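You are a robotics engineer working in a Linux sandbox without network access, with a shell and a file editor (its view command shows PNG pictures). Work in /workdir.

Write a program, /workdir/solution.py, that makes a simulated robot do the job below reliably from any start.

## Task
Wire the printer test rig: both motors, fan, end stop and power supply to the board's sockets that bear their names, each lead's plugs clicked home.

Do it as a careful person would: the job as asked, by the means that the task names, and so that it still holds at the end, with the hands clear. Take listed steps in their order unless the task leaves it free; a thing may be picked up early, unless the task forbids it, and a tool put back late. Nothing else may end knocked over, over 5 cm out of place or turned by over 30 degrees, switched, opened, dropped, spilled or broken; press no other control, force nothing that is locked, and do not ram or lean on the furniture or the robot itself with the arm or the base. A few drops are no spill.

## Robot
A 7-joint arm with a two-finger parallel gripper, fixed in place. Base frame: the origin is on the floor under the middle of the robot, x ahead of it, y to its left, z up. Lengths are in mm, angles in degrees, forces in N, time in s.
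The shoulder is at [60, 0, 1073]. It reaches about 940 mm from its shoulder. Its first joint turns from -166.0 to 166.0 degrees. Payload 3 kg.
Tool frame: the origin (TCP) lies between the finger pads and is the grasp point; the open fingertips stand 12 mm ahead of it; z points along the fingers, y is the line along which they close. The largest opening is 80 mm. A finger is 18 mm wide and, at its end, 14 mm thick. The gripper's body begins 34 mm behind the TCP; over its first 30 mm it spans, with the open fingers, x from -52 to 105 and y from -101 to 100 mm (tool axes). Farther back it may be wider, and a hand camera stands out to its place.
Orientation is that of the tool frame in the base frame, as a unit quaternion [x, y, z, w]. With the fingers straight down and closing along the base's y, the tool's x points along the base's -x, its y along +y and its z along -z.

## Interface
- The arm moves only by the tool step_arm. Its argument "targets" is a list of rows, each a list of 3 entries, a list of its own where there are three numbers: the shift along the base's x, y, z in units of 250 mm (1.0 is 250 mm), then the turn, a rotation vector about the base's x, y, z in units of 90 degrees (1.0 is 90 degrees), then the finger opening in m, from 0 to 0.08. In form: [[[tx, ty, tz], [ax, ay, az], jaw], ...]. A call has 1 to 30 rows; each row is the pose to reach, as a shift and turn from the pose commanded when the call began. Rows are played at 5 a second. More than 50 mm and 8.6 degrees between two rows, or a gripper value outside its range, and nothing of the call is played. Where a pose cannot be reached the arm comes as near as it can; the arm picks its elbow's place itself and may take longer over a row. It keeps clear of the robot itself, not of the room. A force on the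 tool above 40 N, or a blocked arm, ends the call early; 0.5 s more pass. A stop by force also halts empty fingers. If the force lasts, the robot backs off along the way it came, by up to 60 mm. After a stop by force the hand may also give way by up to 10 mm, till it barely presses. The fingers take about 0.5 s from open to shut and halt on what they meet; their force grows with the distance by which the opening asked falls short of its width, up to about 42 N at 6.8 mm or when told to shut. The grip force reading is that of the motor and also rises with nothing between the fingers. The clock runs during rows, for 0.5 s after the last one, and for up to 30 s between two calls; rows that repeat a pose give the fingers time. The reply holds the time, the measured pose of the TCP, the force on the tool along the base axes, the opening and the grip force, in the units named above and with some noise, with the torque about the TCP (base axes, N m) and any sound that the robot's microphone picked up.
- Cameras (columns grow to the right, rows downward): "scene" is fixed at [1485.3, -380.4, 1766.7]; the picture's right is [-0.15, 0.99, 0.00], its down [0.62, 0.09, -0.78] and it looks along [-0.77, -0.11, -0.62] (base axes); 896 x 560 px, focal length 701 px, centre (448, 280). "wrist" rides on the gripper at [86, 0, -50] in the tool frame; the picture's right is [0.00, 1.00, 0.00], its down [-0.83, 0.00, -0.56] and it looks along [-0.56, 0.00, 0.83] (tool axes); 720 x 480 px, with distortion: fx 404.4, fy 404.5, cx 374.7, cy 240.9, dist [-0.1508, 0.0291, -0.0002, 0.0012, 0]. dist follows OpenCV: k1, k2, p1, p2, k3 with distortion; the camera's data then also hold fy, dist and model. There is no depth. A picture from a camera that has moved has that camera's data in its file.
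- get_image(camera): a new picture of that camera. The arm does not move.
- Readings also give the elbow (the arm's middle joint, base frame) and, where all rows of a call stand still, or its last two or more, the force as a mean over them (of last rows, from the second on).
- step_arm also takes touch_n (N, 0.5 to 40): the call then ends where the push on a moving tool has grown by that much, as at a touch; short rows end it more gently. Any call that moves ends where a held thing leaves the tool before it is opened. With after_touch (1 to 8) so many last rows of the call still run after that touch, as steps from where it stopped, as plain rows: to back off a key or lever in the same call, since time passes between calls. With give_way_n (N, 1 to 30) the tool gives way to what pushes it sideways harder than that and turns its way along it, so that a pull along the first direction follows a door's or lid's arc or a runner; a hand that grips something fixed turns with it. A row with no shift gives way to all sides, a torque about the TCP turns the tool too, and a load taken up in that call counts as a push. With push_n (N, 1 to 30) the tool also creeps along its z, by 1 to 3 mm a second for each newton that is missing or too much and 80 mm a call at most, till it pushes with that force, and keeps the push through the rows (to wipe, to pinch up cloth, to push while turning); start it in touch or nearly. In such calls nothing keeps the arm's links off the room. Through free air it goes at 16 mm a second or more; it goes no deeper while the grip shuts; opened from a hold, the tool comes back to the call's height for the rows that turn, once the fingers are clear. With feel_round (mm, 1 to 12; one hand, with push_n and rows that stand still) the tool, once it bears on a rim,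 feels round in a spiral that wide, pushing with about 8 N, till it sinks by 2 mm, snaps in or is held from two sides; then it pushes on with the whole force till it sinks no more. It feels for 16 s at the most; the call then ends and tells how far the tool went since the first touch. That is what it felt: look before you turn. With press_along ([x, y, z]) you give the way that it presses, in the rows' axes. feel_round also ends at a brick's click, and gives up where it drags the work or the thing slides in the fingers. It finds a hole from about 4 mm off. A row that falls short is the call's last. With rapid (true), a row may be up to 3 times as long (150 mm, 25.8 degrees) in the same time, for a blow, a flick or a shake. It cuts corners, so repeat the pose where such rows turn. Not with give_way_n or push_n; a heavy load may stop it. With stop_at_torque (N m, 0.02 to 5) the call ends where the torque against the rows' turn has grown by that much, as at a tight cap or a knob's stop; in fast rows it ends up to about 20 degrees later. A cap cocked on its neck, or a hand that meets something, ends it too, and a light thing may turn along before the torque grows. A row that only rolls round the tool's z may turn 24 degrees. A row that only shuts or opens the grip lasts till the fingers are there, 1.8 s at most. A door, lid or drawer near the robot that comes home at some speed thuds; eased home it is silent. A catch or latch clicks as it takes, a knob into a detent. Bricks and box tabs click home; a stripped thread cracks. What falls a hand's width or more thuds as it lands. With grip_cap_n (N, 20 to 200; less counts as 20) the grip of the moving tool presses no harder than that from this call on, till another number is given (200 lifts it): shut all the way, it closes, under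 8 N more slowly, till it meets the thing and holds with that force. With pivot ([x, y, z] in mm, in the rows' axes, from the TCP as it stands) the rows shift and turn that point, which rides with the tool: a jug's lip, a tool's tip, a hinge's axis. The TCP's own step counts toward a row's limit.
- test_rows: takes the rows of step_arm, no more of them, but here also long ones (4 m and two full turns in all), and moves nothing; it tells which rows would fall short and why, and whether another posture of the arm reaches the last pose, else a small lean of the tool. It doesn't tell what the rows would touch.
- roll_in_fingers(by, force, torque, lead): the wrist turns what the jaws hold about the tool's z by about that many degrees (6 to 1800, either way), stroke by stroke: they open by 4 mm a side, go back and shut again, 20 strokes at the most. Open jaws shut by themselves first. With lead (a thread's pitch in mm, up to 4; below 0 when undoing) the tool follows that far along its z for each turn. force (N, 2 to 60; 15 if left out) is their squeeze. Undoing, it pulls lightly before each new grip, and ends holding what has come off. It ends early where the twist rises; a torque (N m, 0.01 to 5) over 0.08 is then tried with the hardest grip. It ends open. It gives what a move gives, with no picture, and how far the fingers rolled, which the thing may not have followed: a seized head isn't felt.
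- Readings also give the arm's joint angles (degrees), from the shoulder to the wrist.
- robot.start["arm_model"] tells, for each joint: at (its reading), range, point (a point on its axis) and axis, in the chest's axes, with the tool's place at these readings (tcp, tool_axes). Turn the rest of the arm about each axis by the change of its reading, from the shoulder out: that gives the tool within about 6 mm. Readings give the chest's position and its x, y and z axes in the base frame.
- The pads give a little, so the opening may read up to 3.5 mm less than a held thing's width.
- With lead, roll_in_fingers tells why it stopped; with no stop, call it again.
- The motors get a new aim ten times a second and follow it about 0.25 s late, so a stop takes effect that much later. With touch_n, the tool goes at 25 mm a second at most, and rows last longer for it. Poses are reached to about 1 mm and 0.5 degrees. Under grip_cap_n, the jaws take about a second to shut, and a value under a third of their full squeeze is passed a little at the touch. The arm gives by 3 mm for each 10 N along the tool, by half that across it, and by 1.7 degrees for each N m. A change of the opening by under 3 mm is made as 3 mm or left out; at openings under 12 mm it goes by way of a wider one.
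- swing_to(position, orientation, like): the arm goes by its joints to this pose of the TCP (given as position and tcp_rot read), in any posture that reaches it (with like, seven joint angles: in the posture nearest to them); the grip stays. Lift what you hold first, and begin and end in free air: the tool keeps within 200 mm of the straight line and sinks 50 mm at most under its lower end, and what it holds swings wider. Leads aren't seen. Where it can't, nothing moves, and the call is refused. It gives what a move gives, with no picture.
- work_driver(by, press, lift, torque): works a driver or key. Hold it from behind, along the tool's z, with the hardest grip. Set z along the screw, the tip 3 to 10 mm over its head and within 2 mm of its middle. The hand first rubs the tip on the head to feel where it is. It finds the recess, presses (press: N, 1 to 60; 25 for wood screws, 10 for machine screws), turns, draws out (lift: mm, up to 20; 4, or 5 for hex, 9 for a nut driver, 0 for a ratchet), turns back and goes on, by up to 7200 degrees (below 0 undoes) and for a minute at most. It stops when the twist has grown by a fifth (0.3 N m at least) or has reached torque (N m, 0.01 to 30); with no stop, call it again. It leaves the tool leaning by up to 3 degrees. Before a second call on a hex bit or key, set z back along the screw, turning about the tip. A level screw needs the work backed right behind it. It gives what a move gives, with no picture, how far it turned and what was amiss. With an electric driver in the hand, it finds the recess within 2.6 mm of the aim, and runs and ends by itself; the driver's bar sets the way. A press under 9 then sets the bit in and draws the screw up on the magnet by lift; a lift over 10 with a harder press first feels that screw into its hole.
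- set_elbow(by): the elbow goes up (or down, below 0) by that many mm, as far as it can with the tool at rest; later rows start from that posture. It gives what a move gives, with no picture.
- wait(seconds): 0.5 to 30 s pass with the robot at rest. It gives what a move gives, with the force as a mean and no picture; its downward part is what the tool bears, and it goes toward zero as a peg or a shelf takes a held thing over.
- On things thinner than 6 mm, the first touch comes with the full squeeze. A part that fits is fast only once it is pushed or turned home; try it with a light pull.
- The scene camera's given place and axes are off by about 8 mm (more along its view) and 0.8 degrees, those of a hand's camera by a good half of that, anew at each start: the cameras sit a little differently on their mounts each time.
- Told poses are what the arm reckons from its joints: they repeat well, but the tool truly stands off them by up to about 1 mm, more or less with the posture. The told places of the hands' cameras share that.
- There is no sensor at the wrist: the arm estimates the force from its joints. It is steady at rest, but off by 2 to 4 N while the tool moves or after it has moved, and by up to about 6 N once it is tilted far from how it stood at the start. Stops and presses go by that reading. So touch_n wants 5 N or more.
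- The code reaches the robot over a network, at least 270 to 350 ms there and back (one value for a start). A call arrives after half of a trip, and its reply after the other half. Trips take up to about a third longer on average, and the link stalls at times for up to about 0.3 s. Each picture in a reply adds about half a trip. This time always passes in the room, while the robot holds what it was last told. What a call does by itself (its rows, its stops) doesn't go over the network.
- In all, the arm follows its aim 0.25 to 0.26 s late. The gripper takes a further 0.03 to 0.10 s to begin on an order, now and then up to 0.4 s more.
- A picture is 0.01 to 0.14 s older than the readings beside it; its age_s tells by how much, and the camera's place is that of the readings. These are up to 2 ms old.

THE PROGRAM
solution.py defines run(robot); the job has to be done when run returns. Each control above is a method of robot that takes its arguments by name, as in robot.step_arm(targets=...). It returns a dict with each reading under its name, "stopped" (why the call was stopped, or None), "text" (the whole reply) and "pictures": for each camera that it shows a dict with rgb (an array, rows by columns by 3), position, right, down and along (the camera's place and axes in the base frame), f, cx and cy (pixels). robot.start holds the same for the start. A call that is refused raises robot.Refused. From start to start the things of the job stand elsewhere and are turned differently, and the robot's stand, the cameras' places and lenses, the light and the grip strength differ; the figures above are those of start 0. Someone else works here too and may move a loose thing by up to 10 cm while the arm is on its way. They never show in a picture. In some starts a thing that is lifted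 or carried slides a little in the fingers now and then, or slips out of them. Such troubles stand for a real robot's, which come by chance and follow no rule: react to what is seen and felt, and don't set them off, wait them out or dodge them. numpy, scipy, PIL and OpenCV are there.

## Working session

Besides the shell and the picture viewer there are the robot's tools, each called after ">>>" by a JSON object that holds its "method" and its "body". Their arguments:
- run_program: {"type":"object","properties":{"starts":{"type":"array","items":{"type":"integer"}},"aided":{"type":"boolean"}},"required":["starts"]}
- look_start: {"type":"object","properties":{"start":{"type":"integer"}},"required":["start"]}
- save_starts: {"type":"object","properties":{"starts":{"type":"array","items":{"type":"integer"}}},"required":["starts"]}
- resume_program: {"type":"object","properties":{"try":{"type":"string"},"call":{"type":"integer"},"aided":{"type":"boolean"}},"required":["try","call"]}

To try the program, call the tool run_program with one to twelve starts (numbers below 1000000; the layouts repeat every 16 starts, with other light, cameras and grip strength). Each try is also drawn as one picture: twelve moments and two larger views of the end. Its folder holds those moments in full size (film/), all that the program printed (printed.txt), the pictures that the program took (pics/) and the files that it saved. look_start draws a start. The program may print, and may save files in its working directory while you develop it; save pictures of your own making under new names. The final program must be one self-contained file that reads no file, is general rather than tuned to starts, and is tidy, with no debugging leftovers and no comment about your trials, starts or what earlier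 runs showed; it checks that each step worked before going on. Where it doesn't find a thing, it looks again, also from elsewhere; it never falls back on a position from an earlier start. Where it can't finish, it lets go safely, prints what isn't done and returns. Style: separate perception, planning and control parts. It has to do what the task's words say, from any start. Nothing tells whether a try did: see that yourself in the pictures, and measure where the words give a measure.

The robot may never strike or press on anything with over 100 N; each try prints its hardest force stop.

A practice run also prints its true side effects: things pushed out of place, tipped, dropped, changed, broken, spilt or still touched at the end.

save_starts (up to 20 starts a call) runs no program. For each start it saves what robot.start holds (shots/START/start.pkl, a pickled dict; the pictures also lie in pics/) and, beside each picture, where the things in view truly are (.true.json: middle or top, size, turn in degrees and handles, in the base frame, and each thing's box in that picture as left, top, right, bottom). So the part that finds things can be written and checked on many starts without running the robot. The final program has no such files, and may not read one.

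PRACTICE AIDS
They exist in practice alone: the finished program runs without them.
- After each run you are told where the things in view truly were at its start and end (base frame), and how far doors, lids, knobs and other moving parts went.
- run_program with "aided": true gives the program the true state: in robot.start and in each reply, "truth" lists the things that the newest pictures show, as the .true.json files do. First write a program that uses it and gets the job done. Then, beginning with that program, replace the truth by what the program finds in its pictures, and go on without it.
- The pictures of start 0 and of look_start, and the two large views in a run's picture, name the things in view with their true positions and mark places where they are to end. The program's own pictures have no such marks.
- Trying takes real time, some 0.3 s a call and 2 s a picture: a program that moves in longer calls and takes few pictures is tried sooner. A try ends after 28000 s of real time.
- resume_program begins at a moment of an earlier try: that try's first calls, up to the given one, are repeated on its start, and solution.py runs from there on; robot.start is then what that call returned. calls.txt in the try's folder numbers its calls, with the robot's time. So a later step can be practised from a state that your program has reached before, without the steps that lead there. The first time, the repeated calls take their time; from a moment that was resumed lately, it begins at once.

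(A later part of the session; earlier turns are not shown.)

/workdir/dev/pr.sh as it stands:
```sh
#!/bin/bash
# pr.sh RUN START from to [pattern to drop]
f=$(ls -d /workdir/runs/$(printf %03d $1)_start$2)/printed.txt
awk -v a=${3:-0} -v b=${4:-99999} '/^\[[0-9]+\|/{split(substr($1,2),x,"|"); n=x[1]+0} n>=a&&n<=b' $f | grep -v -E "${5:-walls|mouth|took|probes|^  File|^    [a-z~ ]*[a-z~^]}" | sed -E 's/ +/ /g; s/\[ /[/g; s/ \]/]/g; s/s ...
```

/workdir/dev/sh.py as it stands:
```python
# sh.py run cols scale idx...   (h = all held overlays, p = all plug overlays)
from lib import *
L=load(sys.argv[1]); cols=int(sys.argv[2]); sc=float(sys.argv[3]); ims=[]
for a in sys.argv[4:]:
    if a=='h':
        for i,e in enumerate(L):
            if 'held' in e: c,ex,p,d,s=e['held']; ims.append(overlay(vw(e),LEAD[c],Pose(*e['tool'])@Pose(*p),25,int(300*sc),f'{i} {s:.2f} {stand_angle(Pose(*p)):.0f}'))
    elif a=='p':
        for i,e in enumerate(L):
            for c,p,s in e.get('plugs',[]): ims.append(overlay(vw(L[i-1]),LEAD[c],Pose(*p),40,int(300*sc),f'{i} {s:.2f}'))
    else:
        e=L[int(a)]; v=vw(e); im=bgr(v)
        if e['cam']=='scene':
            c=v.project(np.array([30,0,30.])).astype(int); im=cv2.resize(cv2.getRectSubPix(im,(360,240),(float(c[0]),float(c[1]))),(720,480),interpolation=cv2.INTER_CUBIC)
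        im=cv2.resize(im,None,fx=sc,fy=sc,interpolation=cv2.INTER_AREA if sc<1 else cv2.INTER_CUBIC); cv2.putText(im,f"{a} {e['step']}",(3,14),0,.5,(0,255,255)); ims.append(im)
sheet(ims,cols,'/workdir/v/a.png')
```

```bash
cd /workdir; cat src/e_job*
```

```text
# ======================================================================================================
# The job
# ======================================================================================================

class Setback(Exception):
    """A step didn't work; the job may go on with another try."""


class OutOfReach(Setback):
    """A plug can't be had where it lies."""


SEARCH = [(40, 300, 0), (40, -330, 0), (40, 0, 20), (40, -480, 0), (40, 450, 0), (140, 260, 0), (140, -300, 0)]
ABOVE_CORDS = 210                               # the fingertips pass over the wired leads from this height on
HANGING = np.array([48, 0, -205.0])             # where a lead's other plug hangs from a level hand with no yaw
# From where that plug would be level with the ground: the hand's way that tips it over on to its broad side.
TOPPLE = np.array([(0, 0, 50), (0, 0, 22), (-10, 0, 10), (-22, 0, -2), (-36, 0, -20), (-48, 0, -45)], float)
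LANE = 260                                      # how far at least from the rig's middle a lead is put down
SAFE_BENCH = (-460, 352)                        # from where to where along y that may be: the bench ends on the left
TURNS, TRIES = 4, 20                            # how often a lead is taken on, and how many tries it has each time
SEARCHES = 6                                    # after so many vain searches in a row a lead counts as lost
FIRM = 95                                       # mm2: with less of it between the pads, a plug is picked again
GRIP, EASY_GRIP, FULL_GRIP = 32, 20, 200        # N: carries a plug; lets a stiff one swivel; holds it against the catch
# Where the nose feels for a socket's mouth, off the aim: the camera is least sure along its line of sight.
PROBES = [(0, 0), (2, 0), (-2, 0), (4, 0), (-4, 0), (1, 1.6), (1, -1.6), (-1.5, 1.6), (-1.5, -1.6), (6, 0), (-6, 0)]
# The push (N) and the plug's tilt, try by try: the catch only takes a plug that is straight to a few degrees.
PUSHES = [(16, 0), (16, 4), (16, -4), (17, 8), (17, -8), (20, 0), (20, 5), (20, -5), (20, 12), (20, -12)]


class Job:
    def __init__(self, robot):
        self.arm = Arm(robot)
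        self.shoulder = np.add(robot.start['chest position'], robot.start['arm_model']['point'][1])
        self.plan = Planner(self.shoulder)
        self.tool_from_camera = camera_pose(robot.start['pictures']['wrist']).inv @ self.arm.pose
        self.mount, self.gains = Pose(), np.ones(3)
        self.lead = LEADS[0]                    # the lead that is being wired
        self.held = None                        # the pose of its plug in the tool frame
        self.places = {}                        # where a lead's loose plug was last seen or put
        self.lanes = {}                         # how far to the left a lead has its place on the bench
        self.search = list(SEARCH)              # where else to look, the last place that had a lead first
        self.layings = Counter()                # how often a lead has been taken out to be laid another way
        self.tangles = Counter()                # how often a lead has been caught on the hand
        self.searches = Counter()               # how many searches for a lead in a row have come to nothing
        self.missed = []                        # the grasps that have led to nothing
        self.blocked = []                       # the swings where something was in the way
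        self.loosened = set()                   # the sockets whose plugs may have been pulled off their catches
        self.pops = 0                           # the plugs that were heard coming out and are accounted for

    @property
    def tether(self):
        return self.plan.tether(self.lead)

    def points(self, opening=0.0):
        """The hand and the plug in it."""
        hand = hand_points(max(self.arm.width, opening))
        return hand if self.held is None else np.concatenate([hand, self.held(plug_points(self.lead))])

    # ---- moving

    def go(self, *waypoints, mm=45.0, **options):
        poses, last = [], self.arm.aim
        for pose in waypoints:
            if norm(pose.p - last.p) + norm(pose.R - last.R) > 0.01:
                poses += self.plan.between(last, pose, mm)
            last = pose
        return self.arm.follow(map(self.plan.drawn_in, poses), **options)

    def move(self, *waypoints, **options):
        if not self.go(*waypoints, **options):
            raise Setback(self.arm.hitch)

    def travel(self, goal, least=0.0, via=(), **options):
        """Goes there over whatever stands between, or by the waypoints given; no lower than least on the way."""
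        start, plan = self.arm.aim, self.plan
        points = self.points(options.get('jaw', 0))
        if not via and norm(goal.p - start.p) + norm(turn_vector(goal.R @ start.R.T)) < 50:
            self.move(*plan.way(start, goal, points, least), **options)
        else:
            way = [*via, goal] if via else plan.way(plan.level(start), plan.level(goal), points, least)
            self.move(*plan.levelled([start, *way]), goal, **options)

    def carry(self, goal):
        """Takes the held plug there; a cord that is fast is drawn out first, lest its slack catch on the turning hand."""
        start, tether, via = self.arm.aim, self.tether, []
        far = norm((goal.p - start.p)[:2]) > 50 or abs(winding(goal, tether) - winding(start, tether)) > 30
        if tether is not None and far:
            yaw = hand_angles(goal.R)[0]
            self.move(self.plan.eased(start + Z * max(0, 125 - start.p[2])), mm=30)
            via = [Pose(hand_turn(yaw), tether + turn(Z, yaw) @ [-50, 0, 145]), goal + Z * max(0, 125 - goal.p[2])]
        self.travel(goal, via=via, mm=30)

    def carry_hanging(self, goal, spot, doubts=False):
        """Lifts the whole lead by the held plug, lays its other plug down at the spot and goes on to the goal.

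        With doubts, it goes on only if that plug is seen to hang free.
        """
        start, hanging = self.arm.aim, turn(Z, hand_angles(goal.R)[0]) @ HANGING
        low = Pose(goal.R, spot - hanging)
        height = ABOVE_CORDS - 30 if self.plan.plugged and start.p[1] * low.p[1] < 0 else 100
        up, over = (Pose(pose.R, [*pose.p[:2], height - HANGING[2]]) for pose in (start, low))
        self.travel(self.plan.level(over), via=[up], mm=35, rest=5)
        view, below = self.view(), self.arm.aim.p + hanging
        seen = find_hanging(view, self.lead, below)
        if seen is not None:
            # A bow fore or aft comes out of the cord as it goes slack; one to the side stays.
            sideways = goal.R[:, 1]
            low = low + sideways * np.clip(sideways @ (below - seen), -50, 50)
        elif doubts and view.shows(below, 30):
            self.tangles[self.lead] += 1
            raise Setback('its other plug does not hang free')
        toppling = [low + shift for shift in TOPPLE]
        way = goal.p - toppling[-1].p
        arc = [toppling[-1] + way * [np.sin(a), np.sin(a), 1 - np.cos(a)] for a in np.linspace(0, np.pi / 2, 11)[1:-1]]
        self.travel(goal, via=toppling + arc, mm=25)
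        self.places[self.lead] = spot

    def shed(self):
        """Wipes off on to the bench a lead that may have caught on the back of the hand."""
        arm, plan = self.arm, self.plan
        spot = np.array([10, np.copysign(320, arm.aim.p[1]), 40])
        tipped = plan.tipped(spot)
        self.travel(plan.level(Pose(tipped.R, spot + Z * 40)), ABOVE_CORDS + 60, jaw=30)
        self.go(tipped, tipped + Y * -70, mm=20, touch_n=15)
        self.go(plan.eased(arm.aim + Z * 120), mm=30)

    def unwind(self):
        """The shoulder winds up over many moves; this sets it straight again, high above the rig."""
        arm, plan = self.arm, self.plan
        high = plan.level(Pose(DOWN, [-40, np.clip(arm.aim.p[1], -200, 200), 330]))
        joints, bearing = arm.reply['joint angles'], plan.posture(arm.aim).azimuth + heading(arm.frame.R[:, 0])
        if abs(joints[0] - bearing) > 65 or abs(joints[2]) > 75:
            self.travel(high, ABOVE_CORDS)
            arm.change_posture(plan.plain_joints(high) + np.eye(7)[0] * heading(arm.frame.R[:, 0]))

    # ---- looking

    def view(self):
        arm = self.arm
        view = View(arm.picture(), arm.frame, self.mount, self.gains)
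        view.add_hand(arm.frame.inv @ view.told @ self.tool_from_camera, arm.width)
        return view

    def look(self, target, distance=260, yaw=0):
        """Three views of a place, side by side."""
        self.unwind()
        middle = self.plan.view(target, distance, yaw)
        side = middle.R[:, 1] * 75 * (np.sign(middle.R[:, 1] @ (self.arm.aim.p - middle.p)) or 1)
        poses = [self.plan.eased(pose) for pose in (middle + side, middle, middle + -side)]
        self.travel(poses[0], ABOVE_CORDS, jaw=80)
        views = [self.view()]
        for pose in poses[1:]:
            self.go(pose)
            views.append(self.view())
        return views

    def work_in(self, frame):
        self.arm.work_in(frame)
        self.plan.shoulder = frame.inv(self.shoulder)

    def find_rig(self):
        arm = self.arm
        lookouts = [Pose(hand_turn(yaw), turn(Z, yaw) @ [reach, 0, BENCH_HEIGHT + 370])
                    for reach in (520, 420) for yaw in (0, -35, 35, -70, 70)]
        for least, lookout in [(2.7, None)] + list(itertools.product((2.7, 1.8), lookouts)):
            if lookout:
                self.go(lookout)
            spotted = spot_rig(arm.picture() if lookout else arm.robot.start['pictures']['wrist'], least)
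            if not spotted:
                continue
            self.work_in(rig_pose(*spotted[0]))
            pictures = []
            for yaw, lean, y in ((-55, 0, -20), (0, -22, 0), (55, 0, 20), (0, 15, 50), (0, 15, -50)):
                self.go(self.plan.view((35, y, 30), 270, yaw, lean), jaw=80, rest=1)
                pictures.append(arm.picture())
            survey = survey_rig(pictures, *spotted)
            if survey:
                frame, self.mount, self.gains = survey
                self.work_in(frame)
                return
            self.work_in(Pose())
        raise Setback('the rig was not found')

    def find_loose(self):
        """The views that show loose plugs of the lead, and those plugs."""
        tether = self.tether
        known = [self.places[self.lead]] if self.lead in self.places else []
        around = self.search if tether is None else [tether * [1, 1, 0] + [30, y, 0] for y in (0, 130, -130)]
        for place in known + around:
            if tether is not None and norm((place - tether)[:2]) > CORD_LENGTH:
                continue
            views = self.look(place, yaw=(0, 50, -50)[self.searches[self.lead] % 3])
            plugs = find_plugs(views, self.lead, self.plan.plugged)
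            if plugs:
                self.search.sort(key=lambda other: other is not place)
                self.places[self.lead] = plugs[0](PLUG_MIDDLE)
                self.lanes.setdefault(self.lead, np.mean([plug.p[1] for plug in plugs]))
                self.searches[self.lead] = 0
                return views, plugs
        self.searches[self.lead] += 1
        raise OutOfReach('no loose plug was found')

    def measure(self, doubt, *others):
        """Looks how the plug sits between the pads: as expected, as one of the others or, failing that, anyhow."""
        arm = self.arm
        if not arm.grips:
            raise Setback('the plug is not in the hand')
        view = self.view()
        seen = find_held(view, self.lead, self.held, arm.width, doubt)
        rivals = [find_held(view, self.lead, other, arm.width, doubt) for other in others]
        if stand_angle(self.held) < 45 and max(sighting.score for sighting in [seen] + rivals) < 0.48:
            guesses = [slipped(self.held, 0, 0, 0, angle - stand_angle(self.held)) for angle in (10, 50, 90)]
            rivals += [find_held(view, self.lead, guess, arm.width, (4, 16)) for guess in guesses]
        self.held = max([seen] + [rival for rival in rivals if rival.score > seen.score + 0.12], key=lambda s: s.score).pose
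        return view

    # ---- taking and leaving a plug

    def pick(self, socket):
        """Picks a loose plug of the lead for that socket."""
        plan, lead = self.plan, self.lead
        views, plugs = self.find_loose()
        options = []
        for plug in plugs:
            mates = [other for other in plugs if other is not plug]
            grasp = plan.grasp(plug, mates, leads_near(views, plug), socket, self.missed)
            free, under = free_strand(views, lead, plug) if self.tether is None else (0, None)
            risk = HOPELESS if plan.under_cord(plug(PLUG_MIDDLE)) and self.layings[lead] < 3 else 0
            # Held by the plug that lay nearer to the rig, a lead hangs without a sideways bow.
            if grasp and (self.tether is None or grasp.cost + risk < HOPELESS):
                options.append((grasp.cost + risk + abs(plug.p[1]) / 8 - free / 4, grasp, plug, under))
        if not options:
            raise OutOfReach('no plug can be gripped where it lies')
        _, grasp, plug, under = min(options, key=lambda option: option[0])
        self.travel(grasp.pose + grasp.approach * -APPROACH, self.arm.aim.p[2], jaw=50)
        seen = refine_plug(views + [self.view()], lead, plug, [other(PLUG_MIDDLE) for other in plugs])
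        if seen.score < 0.5:
            raise Setback('the plug has moved')
        grasp = plan.grasp_with(seen.pose, grasp.pose.R, grasp.width, grasp.opening) or grasp
        self.move(grasp.pose + grasp.approach * -20, mm=15, jaw=grasp.opening)
        self.missed.append(grasp.pose)
        self.take(grasp.pose, grasp.width, grasp.held)
        self.move(self.arm.aim + Z * 30, mm=15)
        self.measure((2, 4))
        if pad_patch(self.held)[1] < min(FIRM, pad_patch(grasp.held)[1] - 30):
            self.go(grasp.pose, mm=5, touch_n=8)
            self.release(8)
            raise Setback('the plug has slid in the fingers')
        if pad_patch(grasp.held)[1] < SHALLOW:
            raise Setback('the plug is held by an edge only')
        if self.tangles[lead] and self.tether is None:
            # With the plug's tail down, a loop of its own cord slides off.
            self.move(plan.eased(self.arm.aim + Z * 120), plan.tipped([*self.arm.aim.p[:2], 290]), mm=20, rest=5)
        elif under is not None:
            # Lifted right there, the cord is steep and the other lead slides off it.
            self.move(*(plan.level(Pose(self.arm.aim.R, under + Z * z)) for z in (100, 290)), mm=15)

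    def draw_clear(self):
        """Draws a plug of the loose lead into the open, pressed under the fingertips; tells whether there was a way."""
        arm, plan = self.arm, self.plan
        views = self.look(self.places.get(self.lead, self.search[0]))
        drags = [drag for plug in find_plugs(views, self.lead, plan.plugged)
                 for drag in plan.drags(plug, leads_near(views, plug), self.missed)]
< truncated lines 266-355 >
...ds[0]
        self.travel(home + home.R[:, 2] * -35, ABOVE_CORDS, jaw=max(openings, default=20))
        for aside in (1.2, -1.2, 3, -3, None):
            if self.reach(home) or aside is None:
                break
            home = holds[0][0] + Y * aside
            self.move(home + home.R[:, 2] * -30, mm=10)
        self.take(home, 16, held)

    def vacate(self, socket):
        self.plan.plugged.discard(socket)
        self.loosened.discard(socket)

    def unplug(self, socket, angle):
        self.grip_seated(socket, angle)
        pops = self.arm.sounds['pop']
        self.vacate(socket)
        self.move(self.arm.aim + Z * 25, mm=5)
        self.pops += min(1, self.arm.sounds['pop'] - pops)
        self.measure((1.5, 6))

    def put_down(self):
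        """Lays the held plug down on a free, level place."""
        arm, plan, lead, cord = self.arm, self.plan, self.lead, self.tether
        if cord is None:
            spot = np.array([-15, self.free_lane(), 0])
            beside = np.clip(spot[1] + 40 * np.sign(spot[1]), *SAFE_BENCH)
            cord = min((np.array([x, beside, 0]) for x in (140, 110, 80)),
                       key=lambda place: max(0.0, plan.strain(plan.level(Pose(DOWN, place - HANGING + Z * 100)))))
        else:
            spot = np.array(PARKING[lead.board if lead.board in plan.plugged else lead.device][0], float)
        pose = plan.lay_down(self.points(24), self.held, spot, cord)
        if self.tether is None and norm((spot - arm.aim.p)[:2]) > 90:
            self.carry_hanging(pose + Z * 30, cord)
        self.carry(pose + Z * 30)
        self.go(pose, mm=5, touch_n=8)
        self.places[lead] = spot
        if self.tether is None:
            self.release(16, rise=25)
            self.shake_off()
        else:
            self.release(16)

    def shake_off(self):
        """Rocks the open hand, so that a cord slides off the ledge behind a pad; more widely while a plug hangs on."""
        plan, start = self.plan, self.arm.aim
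        for rock, ahead, height in ((25, 0, 80), (48, 35, 100), (-55, 35, 105)):
            low = [start.p[0] + ahead, start.p[1], max(start.p[2], height)]
            poses = [plan.eased(Pose(hand_turn(hand_angles(start.R)[0], 0, roll), low)) for roll in (0, rock, -rock, 0)]
            for pose in poses:
                if plan.clearance(pose(hand_points(80))) > 5:
                    self.go(pose, jaw=80, rest=abs(rock) // 20)
            self.go(plan.level(Pose(start.R, low) + Z * 58))
            if not rides(self.view(), self.lead):
                return

    def let_go(self):
        """Frees the hand after a setback."""
        arm = self.arm
        if self.held is not None and (arm.grips or arm.pinches):
            if arm.pinches:
                self.held = self.held + self.held.R[:, 2] * 18
            try:
                self.go(self.plan.eased(arm.aim + Z * 15), mm=8)
                self.put_down()
                return
            except Setback as setback:
                print(f'{self.lead.name}: while putting it down, {setback}')
        if (arm.grips or arm.pinches) and arm.aim.p[2] > 110:
            self.go(self.plan.level(Pose(arm.aim.R, [*arm.aim.p[:2], 20])), mm=10, touch_n=8)
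        self.release(8, 45)

    # ---- standing a plug up and plugging it in

    def stand_up(self, socket, margin):
        """Turns the plug between the pads till it points nearly along the fingers."""
        arm, plan = self.arm, self.plan
        # A motor's lead is taken on to the rig, lest its cord sweep over the leads that lie beside that.
        on_rig = 'MOTOR' in socket and self.tether is None
        near = np.array(SOCKETS[self.lead.device].top) if on_rig else arm.aim.p
        flatter = slipped(self.held, 0, 0, 0, np.clip(90 - stand_angle(self.held), -12, 0))
        swings = (plan.swing(self.lead, held, socket, near, margin, self.blocked) for held in (self.held, flatter))
        swing = next(filter(None, swings), None)
        if not swing:
            raise Setback('the plug can not be stood up as it is held')
        start = swing.pose(0) + Y * 3
        if self.tether is None and (norm((start.p - arm.aim.p)[:2]) > 220 or arm.aim.p[2] > ABOVE_CORDS):
            self.carry_hanging(start + Z * 20, np.array(ON_SUPPLY if on_rig else (80, np.sign(start.p[1]) * 250, 0)))
        self.carry(start + Z * 20)
        if not self.go(start, mm=5, touch_n=8) and norm(arm.pose.p - start.p) > 2:
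            self.blocked.append(swing)
            self.move(start + Z * 25, mm=10)
            self.measure((2.5, 10))
            return
        self.blocked.clear()
        step, give, grip = 0, 3.0, GRIP
        for _ in range(swing.last // 2 + 5):
            grip = EASY_GRIP if give > 8.5 else grip
            self.move(swing.pose(step, 3) + Y * -give, mm=4, rest=1, grip_cap_n=grip)
            step, give = max(step, swing.step_at(arm.pose)), max(0.0, arm.pose.p[1] - arm.aim.p[1])
            if step == swing.last or give > 15:
                break
        clear = Pose(arm.aim.R, arm.pose.p) + Y * 5
        self.move(clear, clear + Z * 20, mm=10, grip_cap_n=GRIP)
        before, self.held = self.held, swing.plugs[step]
        self.measure((1.5, 6), before)

    def home(self, socket):
        """The hand's pose with the held plug home in the socket."""
        homes = self.plan.insertions(self.held, socket, self.tether)
        if not homes:
            raise Setback('the plug can not go in as it is held')
        return homes[0]

    def insert(self, socket, sweep=0):
        """Takes the held plug to the socket and pushes it in; tells whether it clicked home."""
        arm = self.arm
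        self.carry(self.home(socket) + Z * 20)
        arm.follow([], rest=2, grip_cap_n=FULL_GRIP)
        mouth = find_mouth(self.measure((1, 4)), socket, Pose(), 3)
        if not self.plan.insertions(self.held, socket):
            return False
        home = self.home(socket)
        sideways = home.R[:, 1]
        if mouth is not None:
            home = home + sideways * (sideways @ (mouth - SOCKETS[socket].top))
        if sweep:
            self.sweep(home, X * sweep)
        home = self.feel_mouth(home)
        if home and self.push(home):
            self.plan.plugged.add(socket)
            self.missed.clear()
            self.release()
            return True
        self.move(Pose(arm.aim.R, arm.pose.p) + Z * 20, mm=5)
        self.measure((2.5, 10))
        if self.held(PLUG_MIDDLE)[2] < 3.5:
            raise Setback('the plug has slid back between the pads')
        return False

    def sweep(self, home, way):
        """Draws the nose that way close over the socket, which pushes off a cord that lies there."""
        poses = [home + way * along + Z * up for along, up in ((-22, 30), (-22, 9.5), (22, 9.5), (0, 9.5))]
        if min(self.plan.clearance(pose(self.points())) for pose in poses) > 0.5 and max(map(self.plan.strain, poses)) < 1:
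            self.move(*poses, mm=6)

    def feel_mouth(self, home):
        """Sets the nose down lightly here and there; gives the home pose over the place where it sinks in."""
        arm = self.arm
        shifts = np.array(PROBES) @ [np.cross(home.R[:, 1], Z), home.R[:, 1]]
        heights = []
        for shift in shifts:
            self.set_down(home + shift)
            heights.append(arm.pose.p[2])
            if heights[-1] < home.p[2] + 3.6:
                return None
            sunk = np.array(heights) < min(max(heights) - 0.6, min(heights) + 0.6)
            if len(heights) > 2 and sunk.any():
                return home + shifts[:len(sunk)][sunk].mean(0)
        return None

    def set_down(self, home):
        """Brings the nose down on the socket, too lightly for the plug to slip."""
        clear = home + Z * 9.5
        self.move(Pose(home.R, [*self.arm.aim.p[:2], clear.p[2]]), clear, home + Z * 3, mm=3.3, rest=2)

    def push(self, home):
        """Pushes the held plug against the catch and rocks it about its tip; tells whether it clicked home."""
        arm = self.arm
        snaps = arm.sounds['snap']
        self.set_down(home)
        tip = (arm.aim @ self.held)(Z * NOSE_LENGTH)
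        sink, room = 0.0, min(1.5, self.plan.clearance(home(HAND_BODY)))
        for force, tilt in PUSHES[:1] + PUSHES:
            R = turn(home.R[:, 1], tilt)
            rocked = Pose(R, tip - R @ tip)
            if tilt and self.plan.clearance((rocked @ home)(HAND_BODY)) < room:
                continue
            for _ in range(2):
                sink += np.clip((force - arm.force[2]) / 3.8, -1, 3)
                self.go(rocked @ (home + Z * 3) + Z * -sink, mm=1.5, rest=2)
                if arm.sounds['snap'] > snaps or arm.hitch or arm.force[2] > force - 1.5:
                    break
            if arm.sounds['snap'] > snaps:
                self.go(arm.aim + Z * -np.clip((12 - arm.force[2]) / 3.8, 0, 2), mm=1.5, rest=1)
                return True
            if arm.hitch or arm.force[2] > force + 9 or (arm.pose @ self.held)(Z * NOSE_LENGTH)[2] < tip[2] - 3.5:
                break
        return False

    # ---- the whole job

    def open_ends(self, lead):
        return [name for name in (lead.board, lead.device) if name not in self.plan.plugged - self.loosened]

    def connect(self, anew):
        """Brings one more plug of the lead home; anew, it first takes up the whole lead, even out of its socket."""
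        lead, plan = self.lead, self.plan
        taken = {lead.board, lead.device} & plan.plugged
        loosened = taken & self.loosened
        if loosened or (taken and not anew):
            socket, parking = min(loosened or self.open_ends(lead)), None
        else:
            self.layings[lead] += len(taken)
            layings = plan.layings(lead)
            socket, parking = layings[self.layings[lead] % len(layings)]
        if loosened or (taken and anew):
            self.unplug(min(loosened or taken), plan.plug_angle(socket))
        else:
            if anew and not self.draw_clear():
                self.lay_out(self.pinch_cord())
            self.pick(socket)
        if not plan.takes(socket, held_across(self.held)):
            raise Setback('the plug can not go in as it is held')
        for sweep in (0, 1, -1):
            for margin in (2.2, 3.0, 4.0):
                if not plan.stands(self.held, socket):
                    self.stand_up(socket, margin)
            if parking is not None:
                self.carry_hanging(self.home(socket) + Z * 20, parking, doubts=self.tangles[lead] < 2)
                parking = None
            if self.insert(socket, sweep):
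                return
        raise Setback('the plug did not click home')

    def wire(self, lead):
        """Goes on till both plugs are home; where one fails and fails, the lead is laid anew."""
        self.lead, failures = lead, 0
        for _ in range(TRIES):
            if not self.open_ends(lead) or self.searches[lead] >= SEARCHES:
                return
            anew = failures >= 3
            try:
                self.connect(anew)
                failures, doubt = 0, False
            except Setback as setback:
                print(f'{lead.name}: {setback}')
                failures = 0 if anew else failures + (3 if isinstance(setback, OutOfReach) else 1)
                doubt = anew and self.tether is not None
                self.let_go()
            if doubt or self.arm.sounds['pop'] > self.pops:
                self.check()

    def set_aside(self, lead):
        """Takes a lead that is still loose over to the left of the rig."""
        self.lead, self.lanes[lead] = lead, LANE
        for _ in range(3):
            if self.tether is not None or self.places.get(lead, -Y)[1] > 0:
                return
            try:
                self.pick(lead.board)
                self.put_down()
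            except Setback as setback:
                print(f'{lead.name}: {setback}')
                self.let_go()

    def feels_plug(self, socket):
        """Whether the fingers find a plug in that socket; None where they can't get to it."""
        try:
            self.grip_seated(socket)
            found = True
        except Setback:
            found = False if self.arm.width < 9 else None
        self.release()
        return found

    def check(self):
        """Looks which plugs are still in their sockets, and feels for those that are in doubt."""
        plan, popped = self.plan, self.arm.sounds['pop'] > self.pops
        if popped:
            self.shed()
        self.pops = self.arm.sounds['pop']
        views, pulled = self.look((35, 0, 30), 290), []
        ends = [(lead, socket) for lead in LEADS for socket in (lead.board, lead.device) if socket in plan.plugged]
        for lead, socket in ends:
            state = socket_state(views, lead, socket)
            if state == 'filled' or (state == 'hidden' and not popped):
                continue
            felt = self.feels_plug(socket)
            if felt is False or (felt is None and state == 'empty'):
                print(f'{lead.name}: it has come out of {socket}')
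                self.vacate(socket)
                self.places[lead] = np.array(SOCKETS[socket].top)
                pulled.append(lead)
        if popped and ends:
            # A pull on a cord acts on both its plugs; one that stays in its socket may still be off its catch.
            pulled = pulled or [max(ends, key=lambda end: askew(views, *end))[0]]
            self.loosened |= {socket for lead, socket in ends if lead in pulled} & plan.plugged

    def wire_all(self):
        """Wires the first lead that is not in, again and again, till a check of the whole rig finds nothing amiss."""
        self.find_rig()
        turns, checked = Counter(), False
        while turns[None] < 2 * TURNS:
            lead = next((lead for lead in LEADS if self.open_ends(lead) and turns[lead] < TURNS), None)
            if checked and not lead:
                break
            turns[lead] += 1
            try:
                if lead and lead.device == 'END STOP':
                    # The power lead lies where this one needs room.
                    self.set_aside(LEADS[-1])
                if lead:
                    self.wire(lead)
                else:
                    self.check()
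                checked = not lead
            except Exception as trouble:        # whatever it is, the hand lets go and the next turn begins
                print(f'A turn was cut short: {trouble}')
                self.let_go()
        self.go(self.plan.level(Pose(self.arm.aim.R, [*self.arm.aim.p[:2], ABOVE_CORDS + 60])))


def run(robot):
    job = Job(robot)
    try:
        job.wire_all()
    except Setback as trouble:
        print(f'Stopped: {trouble}')
        job.let_go()
    undone = [f'{lead.name} at {socket}' for lead in LEADS for socket in job.open_ends(lead)]
    print('Not done: ' + ', '.join(undone) if undone else 'All ten plugs have clicked home.')
```

```bash
cd /workdir; sed -n 264,358p src/e_job*; cp -r src dev/src_077
```

```text
        drags = [drag for plug in find_plugs(views, self.lead, plan.plugged)
                 for drag in plan.drags(plug, leads_near(views, plug), self.missed)]
        if not drags:
            return False
        _, start, end = min(drags, key=lambda drag: drag[0])
        self.missed.append(start)
        self.travel(start + Z * 15, ABOVE_CORDS, jaw=0)
        self.go(start + Z * -7, mm=3, touch_n=8)
        self.move(*(Pose(pose.R, [*pose.p[:2], arm.pose.p[2] - 2.5]) for pose in (start, end)), mm=4)
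        self.move(plan.eased(end + Z * 60), mm=20)
        return True

    def pinch_cord(self):
        """Takes a loose lead by its cord, where neither plug can be gripped; gives the length that will hang down."""
        arm, lead = self.arm, self.lead
        place = self.places.get(lead, self.search[0])
        views = self.look(place) + self.look(place, yaw=65)
        block = box(-130, 130, -130, 130, 1.5, 160) + np.multiply(place, [1, 1, 0])
        points = {other: lead_points(views, other, block) for other in LEADS}
        ends = [plug(PLUG_RELIEF.mean(0)) for plug in find_plugs(views[:3], lead, self.plan.plugged)]
        pose = self.plan.pinch(cord_stretches(points[lead]), np.concatenate(list(points.values())), ends, self.missed)
        if not pose:
            raise Setback('the cord can not be pinched where it lies')
        self.travel(pose + pose.R[:, 2] * -40, ABOVE_CORDS, jaw=PINCH_OPENING)
        self.missed.append(pose)
        self.reach(pose)
        self.shut()
        if not arm.pinches:
            raise Setback('the fingers missed the cord')
        return -HANGING[2] - min([norm(pose.p - end) for end in ends] + [100])

    def lay_out(self, length):
        """Lifts a lead by its pinched cord, of which that length hangs down, and lays it along the free bench."""
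        plan, start = self.plan, self.arm.aim
        spot = np.array([0, self.free_lane(), 0])
        up, over = (plan.level(Pose(R, [*p[:2], ABOVE_CORDS + length])) for R, p in ((start.R, start.p), (DOWN, spot)))
        self.move(plan.eased(start + Z * 60), mm=5, touch_n=14)
        self.move(up, over, mm=30, rest=5)
        inward = -15 * np.sign(spot[1])
        arc = [spot + [0.6 * length * np.sin(a), a * inward, 20 + length * np.cos(a)] for a in np.linspace(0, np.pi / 2, 14)]
        self.move(*(plan.level(Pose(DOWN, p)) for p in arc), mm=20)
        self.places[self.lead] = spot + X * 40
        self.release(30, rise=25)
        self.shake_off()

    def free_lane(self):
        """How far to the left the lead can be put down: in its own place, but well clear of the rig."""
        lane = self.lanes.get(self.lead, LANE)
        return np.clip(np.copysign(max(abs(lane), LANE), lane), *SAFE_BENCH)

    def reach(self, pose):
        """Feels its way to the pose; tells whether it got there, or nearly."""
        near = pose + pose.R[:, 2] * -3
        poses = self.plan.between(self.arm.aim, near, 5) + self.plan.between(near, pose, 1.1)
        return self.arm.follow(poses, touch_n=8) or norm(self.arm.pose.p - pose.p) < 4.5

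    def shut(self):
        """Shuts the fingers; if they run up on something, a little higher."""
        if not self.arm.follow([], jaw=0, rest=1, grip_cap_n=GRIP):
            self.arm.follow([self.arm.aim + Z], rest=2)

    def take(self, pose, width, held):
        """Shuts the fingers on a plug of that width, which is to be so held with the hand at that pose."""
        arm = self.arm
        if not self.reach(pose):
            raise Setback('something is in the way of the fingers')
        self.shut()
        if not arm.grips or abs(arm.width - width + 0.5) > 1.5:
            raise Setback('the fingers did not close squarely on the plug')
        self.held = arm.pose.inv @ pose @ held

    def release(self, spare=4.5, then=None, rise=90):
        """Lets go and draws the hand out along its fingers; then it rises, with that opening."""
        arm = self.arm
        arm.follow([Pose(arm.aim.R, arm.pose.p)])
        arm.follow([], jaw=max(arm.width, 11) + spare, rest=1)
        self.held = None
        if arm.aim.p[2] < ABOVE_CORDS:
            self.go(arm.aim + arm.aim.R[:, 2] * -25, mm=12)
            self.go(self.plan.eased(arm.aim + Z * rise), mm=30, jaw=then)

    def grip_seated(self, socket, *angles):
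        """Takes hold of the plug in that socket, at one of those stand angles if there is room for it."""
        plan = self.plan
        plan.plugged.discard(socket)
        holds = [(home, upright(angle)) for angle in (*angles, plan.plug_angle(socket))
                 for home in plan.insertions(upright(angle), socket)]
        openings = [opening for opening in (32, 26) if holds and plan.clearance(holds[0][0](hand_points(opening))) > 0]
        plan.plugged.add(socket)
        if not holds:
            raise Setback('the plug can not be reached in its socket')
        home, held = holds[0]
        self.travel(home + home.R[:, 2] * -35, ABOVE_CORDS, jaw=max(openings, default=20))
        for aside in (1.2, -1.2, 3, -3, None):
            if self.reach(home) or aside is None:
```

```bash
cd /workdir; dev/pr.sh 77 448 225 420 | cut -c1-170 | head -150
```

```text
[239|473] insert red board FAN
 #50 held [-8.2 12.2] 8 sc 0.51 w 10 exp [-7.1 11.1] -8 true [-8.3 11.9] [-8, -8]
[242|475] insert red board FAN
fan lead: the plug can not go in as it is held
[243|478] put_down red 
 #51 hanging None
[259|511] pick red board FAN
 #55 plug [54.4 310. 4.9] dir 29 dip -2 roll 1 sc 0.90 err [0.3 0.9 -1.1] 2
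 #55 plug [-3.4 264.3 7.2] dir -148 dip 1 roll 86 sc 0.78 err [2. 1.6 -1.8] 154
 grasp [-151.5 -0. 0.] [51.8 308.6 13.] open 28 w 16.0 cost 1.8 others 272
 grasp [31.9 -0. 0.] [-0.8 265.9 13.5] open 24 w 11.0 cost 13.6 others 583
 #57 held [4.2 5.9] 93 sc 0.40 w 15 exp [3.8 7.2] 91 true [2.5 6.] [91, 89]
[273|541] stand_up red board FAN
 wall ([56.0, 164.0, 41.0], 42, 6.0, 20)
 swing 2/4/11/30 3/7/15/30 4/9/18/30 9/6/11/20 13/4/8/21 17/2/6/20 19/3/7/20 20/3/6/20
 #58 held [-3.9 9.] 26 sc 0.74@26 0.54@49 w 15 exp [-1.7 7.9] 15 true [-4.1 8.6] [25, 17]
 #59 hanging None
fan lead: its other plug does not hang free
[288|573] put_down red 
 #60 hanging None
[303|600] pick red board FAN
 #64 plug [-13.3 261.7 6.2] dir -176 dip 1 roll 4 sc 0.86 err [0.3 1. -0.8] 1
 #64 plug [17.4 276. 9.4] dir 45 dip 8 roll 90 sc 0.82 err [-0.7 0.8 -0.6] 87
 grasp [-6.3 -0. 0.] [-10.3 261.8 13.] open 32 w 16.0 cost 8.3 others 783
 grasp [-145.2 -0. 0.] [15.3 273.9 16.1] open 26 w 11.0 cost 8.2 others 944
 #66 held [5.5 7.2] 91 sc 0.67 w 15 exp [1.8 7.4] 88 true [5.2 7.5] [90, 90]
[317|629] stand_up red board FAN
 wall ([56.0, 164.0, 41.0], 42, 6.0, 20)
 #67 hanging None
 swing 1/5/8/31 2/7/12/31 3/8/14/30 5/10/17/31 10/6/9/20 14/4/7/20 17/3/4/21 20/4/5/20
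 #68 held [-2.4 9.5] 21 sc 0.76@21 0.30@91 w 15 exp [-1.4 9.9] 15 true [-2.8 9.3] [21, 21]
 #69 hanging None
fan lead: its other plug does not hang free
[335|666] put_down red 
 #70 hanging None
[350|693] draw_clear red 
 #74 plug [-4.3 261. 16.1] dir 178 dip 63 roll 3 sc 0.94 err [0.3 1.1 -1.3] 3
 #74 plug [66.9 285. 12.1] dir -174 dip 34 roll 87 sc 0.80 err [0.3 0.7 -1.1] 69
 [358] [66.6 288.3 36.3] F [-0. -0.8 1.4] w 0.0 0.0 STOP8 the force on the tool cha
[360|717] pick red board FAN
 #77 plug [-1.4 272. 12.9] dir -135 dip 38 roll 68 sc 0.93 err [0.2 0.9 -1.4] 45
 #77 plug [66.3 292. 12.7] dir -176 dip 32 roll 88 sc 0.81 err [-0.3 0.7 -0.5] 71
 grasp [54.7 -0. 8.] [1. 273.2 21.] open 26 w 11.0 cost 7.1 others 7
 grasp [13.9 16. -16.] [66. 294. 22.2] open 28 w 11.0 cost 10.3 others 357
 #79 held [2.4 8.3] 50 sc 0.70 w 10 exp [2.2 8.1] 49 true [3. 7.3] [12, -17]
[374|748] stand_up red board FAN
 wall ([56.0, 164.0, 41.0], 40, 6.0, 12)
 #80 hanging None
 swing 0/7/11/28 2/8/12/28 5/7/10/28 8/6/11/29 11/6/12/28 11/7/11/28 11/7/11/28 11/7/11/28 12/7/12/28
 #81 held [-3.8 10.3] 7 sc 0.78@7 0.53@24 w 10 exp [-2.5 8.6] 3 true [-3.6 9.2] [9, 9]
 #82 hanging None
[395|797] insert red board FAN
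 #83 held [-4.5 10.9] 6 sc 0.60 w 10 exp [-3.8 10.3] 7 true [-4.2 9.8] [7, 7]
 push 5.3/6 4.4/10 3.5/10 3.1/13 2.7/14 -0.5/9 -0.5/11 True grip 27.7
 [412] [-2.2 3.9 159.7] F [0.5 -1.2 -1.8] w 15.2 0.1 pop
[412|826] check red 
[412|826] shed red 
 [415] [9.3 249.6 39.3] F [1.9 -3. -0.7] w 30.4 0.0 thud, thud, thud
 state board FAN empty
fan lead: it has come out of board FAN
```

```bash
cd /workdir/dev; python3 sh.py 077.448 4 0.5 50 51 55 58 59 60 64 69 70 74 77 80 81 82 83 84; cat /workdir/runs/077_start448/calls.txt | sed -n 395,416p | cut -c1-200
```

```text
395 796.9 s step_arm
396 797.9 s step_arm
397 799.4 s step_arm
398 799.7 s get_image
399 803.4 s step_arm
400 805.7 s step_arm
401 808.1 s step_arm
402 810.4 s step_arm
403 812.1 s step_arm
404 813.7 s step_arm
405 815.2 s step_arm
406 816.6 s step_arm
407 818.3 s step_arm
408 819.6 s step_arm
409 820.6 s step_arm
410 822.8 s step_arm
411 824.3 s step_arm
412 825.8 s step_arm
413 832.2 s step_arm
414 834.3 s step_arm
415 839.6 s step_arm
416 841.2 s step_arm
```

View /workdir/v/a.png

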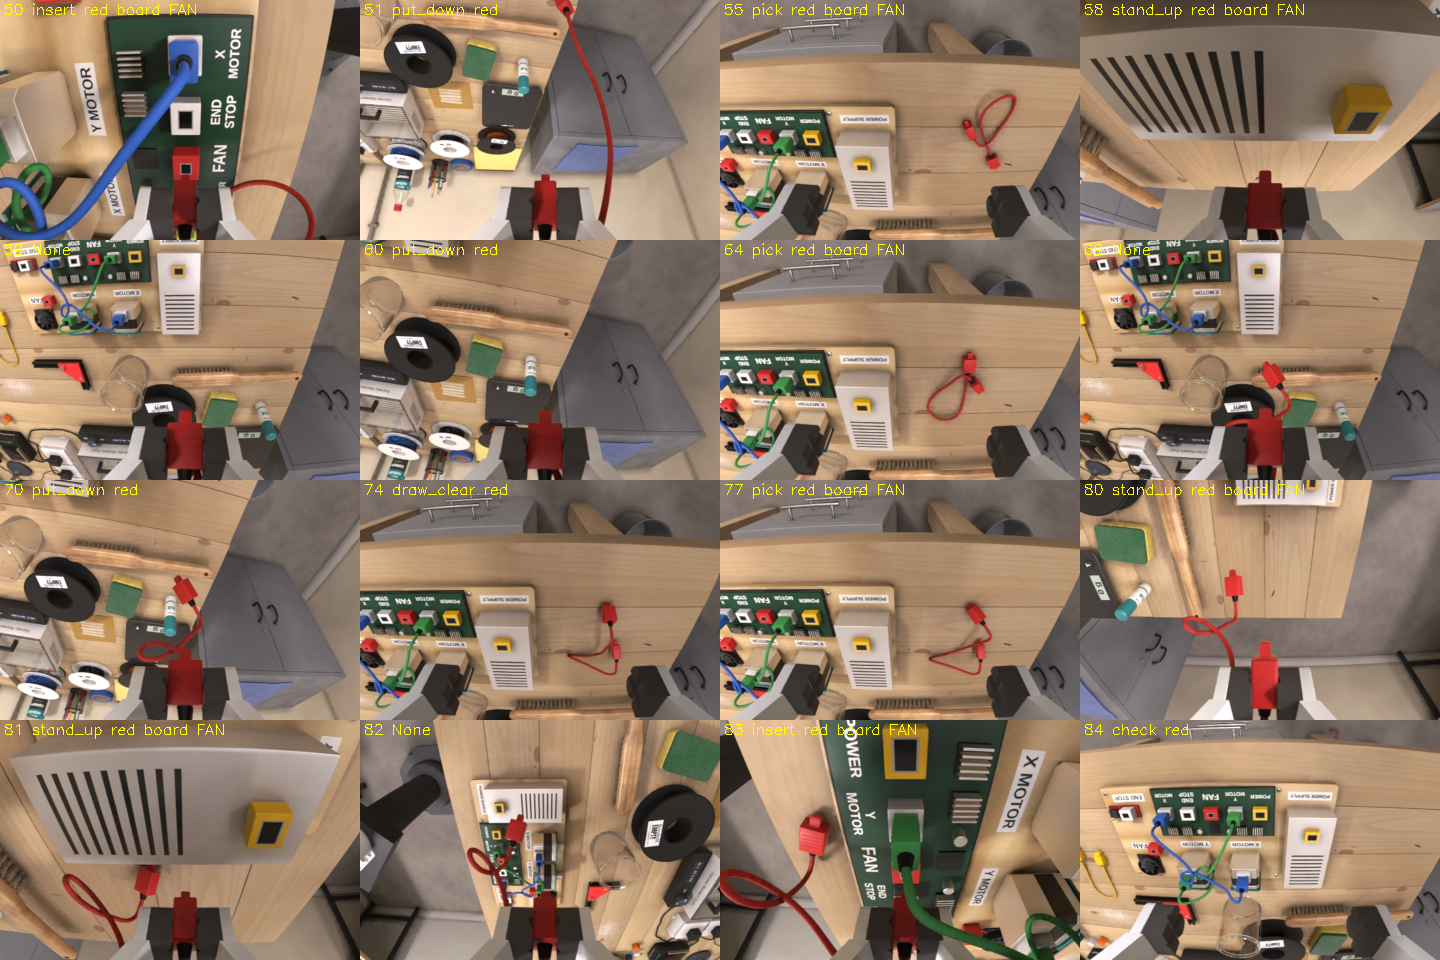

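```bash
cd /workdir; dev/pr.sh 77 448 190 243 | cut -c1-170 | head -40; echo; dev/pr.sh 77 444 225 440 | cut -c1-170 | head -120
```

```text
[205|400] pick red board FAN
 #42 none; truth [array([22.8, 234.2, 11.1]), array([22.5, 194.7, 8.9])]
 #45 plug [23.4 195.9 8.1] dir -169 dip -1 roll 90 sc 0.92 err [0.9 1.2 -0.8] 25
 #45 plug [23.2 234.9 11.3] dir 169 dip 16 roll 90 sc 0.92 err [0.4 0.7 0.2] 84
 grasp [11.3 0. -8.] [26.1 198. 18.7] open 26 w 11.0 cost 7.0 others 482
 grasp [-11.4 -0. 0.] [26. 234.3 19.] open 23 w 11.0 cost 5.5 others 852
 #47 held [3.2 10.2] 93 sc 0.77 w 10 exp [2.6 10.8] 90 true [2.7 10.1] [94, 90]
[224|439] stand_up red board FAN
 wall ([56.0, 164.0, 41.0], 42, 6.0, 23)
 swing 1/5/10/27 1/8/14/27 3/9/16/27 8/6/10/19 13/3/5/19 17/2/3/19 20/2/4/19 23/2/5/19
 #48 held [-7.1 11.1] -8 sc 0.60@-8 0.30@93 w 10 exp [-7.4 9.5] 3 true [-8.8 11.4] [9, 9]
 #49 hanging [-41.1 -46.3 0.]
[239|473] insert red board FAN
 #50 held [-8.2 12.2] 8 sc 0.51 w 10 exp [-7.1 11.1] -8 true [-8.3 11.9] [-8, -8]
[242|475] insert red board FAN
fan lead: the plug can not go in as it is held
[243|478] put_down red 
 #51 hanging None

[240|469] pick red board FAN
 #45 none; truth [array([53.1, 268. , 5.1]), array([31.1, 225. , 5.1])]
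 #48 plug [31.8 226.4 5.6] dir 152 dip 1 roll 1 sc 0.93 err [0.7 1.4 0.5] 1
 #48 plug [54.3 268.8 5.5] dir 152 dip 1 roll 1 sc 0.92 err [1.1 0.8 0.4] 1
 grasp [-37.8 -0. 0.] [34.5 225. 13.] open 31 w 16.0 cost 2.2 others 254
 grasp [-28. -0. 0.] [56.9 267.4 13.] open 28 w 16.0 cost 1.5 others 472
 #50 held [4.9 5.7] 93 sc 0.74 w 15 exp [2.3 7.5] 89 true [3.2 6.] [92, 88]
[259|499] stand_up red board FAN
 wall ([56.0, 164.0, 41.0], 42, 6.0, 21)
 swing 3/3/4/28 4/6/8/28 5/8/12/29 7/9/14/28 13/4/6/21 16/4/5/20 19/3/5/20 21/2/5/20
 #51 held [-4.4 9.5] 26 sc 0.62@26 0.30@93 w 15 exp [-1.6 7.9] 11 true [-3.2 8.4] [19, 15]
[271|520] stand_up red board FAN
 wall ([56.0, 164.0, 41.0], 25, 6.0, 4)
 swing 2/4/6/25 4/4/7/26
 #52 held [-5.2 8.4] 8 sc 0.75@8 0.66@12 w 15 exp [-6. 9.4] 11 true [-4.2 8.4] [26, 8]
 [278] [49.7 146.9 305.1] F [0.8 0.3 0.] w 15.4 25.4 pop, pop
 #53 hanging [0.3 36.8 0.]
[280|544] insert red board FAN
 #54 held [-3.9 7.4] 11 sc 0.67 w 15 exp [-5.2 8.4] 8 true [-4.9 8.5] [8, 8]
 push 6.2/8 5.9/10 4.9/12 4.7/13 4.0/15 1.7/8 0.6/9 True grip 44.4
[297|572] check red 
[297|572] shed red 
 state board X MOTOR empty
X motor lead: it has come out of board X MOTOR
 state X MOTOR empty
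X motor lead: it has come out of X MOTOR
[322|623] pick red FAN
 #60 plug [74.7 135. 46.1] dir 103 dip 0 roll 17 sc 0.93 err [1. 0.2 -1.] 2
 grasp [-77.1 -0. 0.] [75.4 132. 54.] open 34 w 16.0 cost 3.5 others 132
 #62 held [3.1 6.] 91 sc 0.62 w 15 exp [2.3 7.] 88 true [1.6 6.8] [90, 90]
[335|646] stand_up red FAN
 wall ([63.0, -94.0, 24.0], 42, 5.2, 19)
 swing 4/2/4/28 4/6/9/28 4/9/15/29 7/9/13/21 12/6/10/21 15/4/8/21 19/3/4/21
 #63 held [-4.2 9.3] 33 sc 0.84@33 0.75@37 w 15 exp [-2.1 7.3] 19 true [-4.7 9.6] [34, 18]
[348|670] stand_up red FAN
 wall ([63.0, -94.0, 24.0], 27, 5.3, 4)
 swing 3/3/4/26 3/3/6/26 3/4/5/26 4/4/6/26
 #64 held [-5.9 9.6] 26 sc 0.78@26 0.77@26 w 15 exp [-5.7 9.2] 19 true [-5.9 9.5] [26, 24]
[356|682] insert red FAN
 #65 held [-1.1 7.3] 26 sc 0.59 w 15 exp [-5.9 9.6] 26 true [-6.5 9.6] [27, 25]
 #66 held [-5.2 9.3] 26 sc 0.69 w 15 exp [-1.1 7.3] 26 true [-6.2 9.2] [27, 25]
[366|707] insert red FAN
 #67 held [-5.7 9.5] 26 sc 0.77 w 15 exp [-5.2 9.3] 26 true [-5.6 9.9] [27, 25]
 push 6.3/7 5.6/10 4.6/11 4.2/13 4.0/14 1.0/9 0.2/9 True grip 44.1
[383|736] pick blue X MOTOR
 #70 plug [114.5 79.4 13.] dir 140 dip -4 roll 20 sc 0.90 err [1.6 1.5 -2.1] 5
 #70 plug [47.2 -12.9 23.] dir 169 dip -27 roll 79 sc 0.72 err [0.1 1.2 0.9] 127
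 grasp None
 grasp [169. -0. 0.] [49.8 -13.5 35.] open 27 w 11.0 cost 25.4 others 165
 #72 held [-2.2 14.2] -117 sc 0.30@-117 0.30@10 0.30@50 0.30@90 w 10 exp [-2.2 14.2] -117 true [-1.6 16.9] [87, 93]
X motor lead: the plug can not go in as it is held
[398|783] put_down blue 
 [399] [87.1 -396.2 305.1] F [0.8 -0.6 -1.6] w 9.8 23.7 pop
 #73 hanging [-88. 14.8 0.]
 [404] [-10.6 -422.4 28.8] F [-0.7 0.8 -0.2] w 9.8 23.3 STOP7 the force on the tool cha
[414|816] check blue 
[414|816] shed blue 
 state FAN empty
fan lead: it has come out of FAN
[431|855] pick blue X MOTOR
 #80 plug [-13.2 -426.1 11.9] dir 46 dip 29 roll 83 sc 0.88 err [1. -0.6 -1.4] 75
 #80 plug [36.1 -460.4 6.4] dir -6 dip 11 roll 2 sc 0.86 err [0.5 1.3 -0.8] 1
 grasp [-123.8 -0. 0.] [-15. -427.9 19.7] open 26 w 11.0 cost 6.1 others 349
 grasp [163.5 8. 0.] [34.1 -460.4 14.1] open 31 w 16.0 cost 3.2 others 127
 #82 held [0.9 7.7] 61 sc 0.75 w 10 exp [1.8 8.1] 60 true [0.2 8.3] [-4, 4]
```

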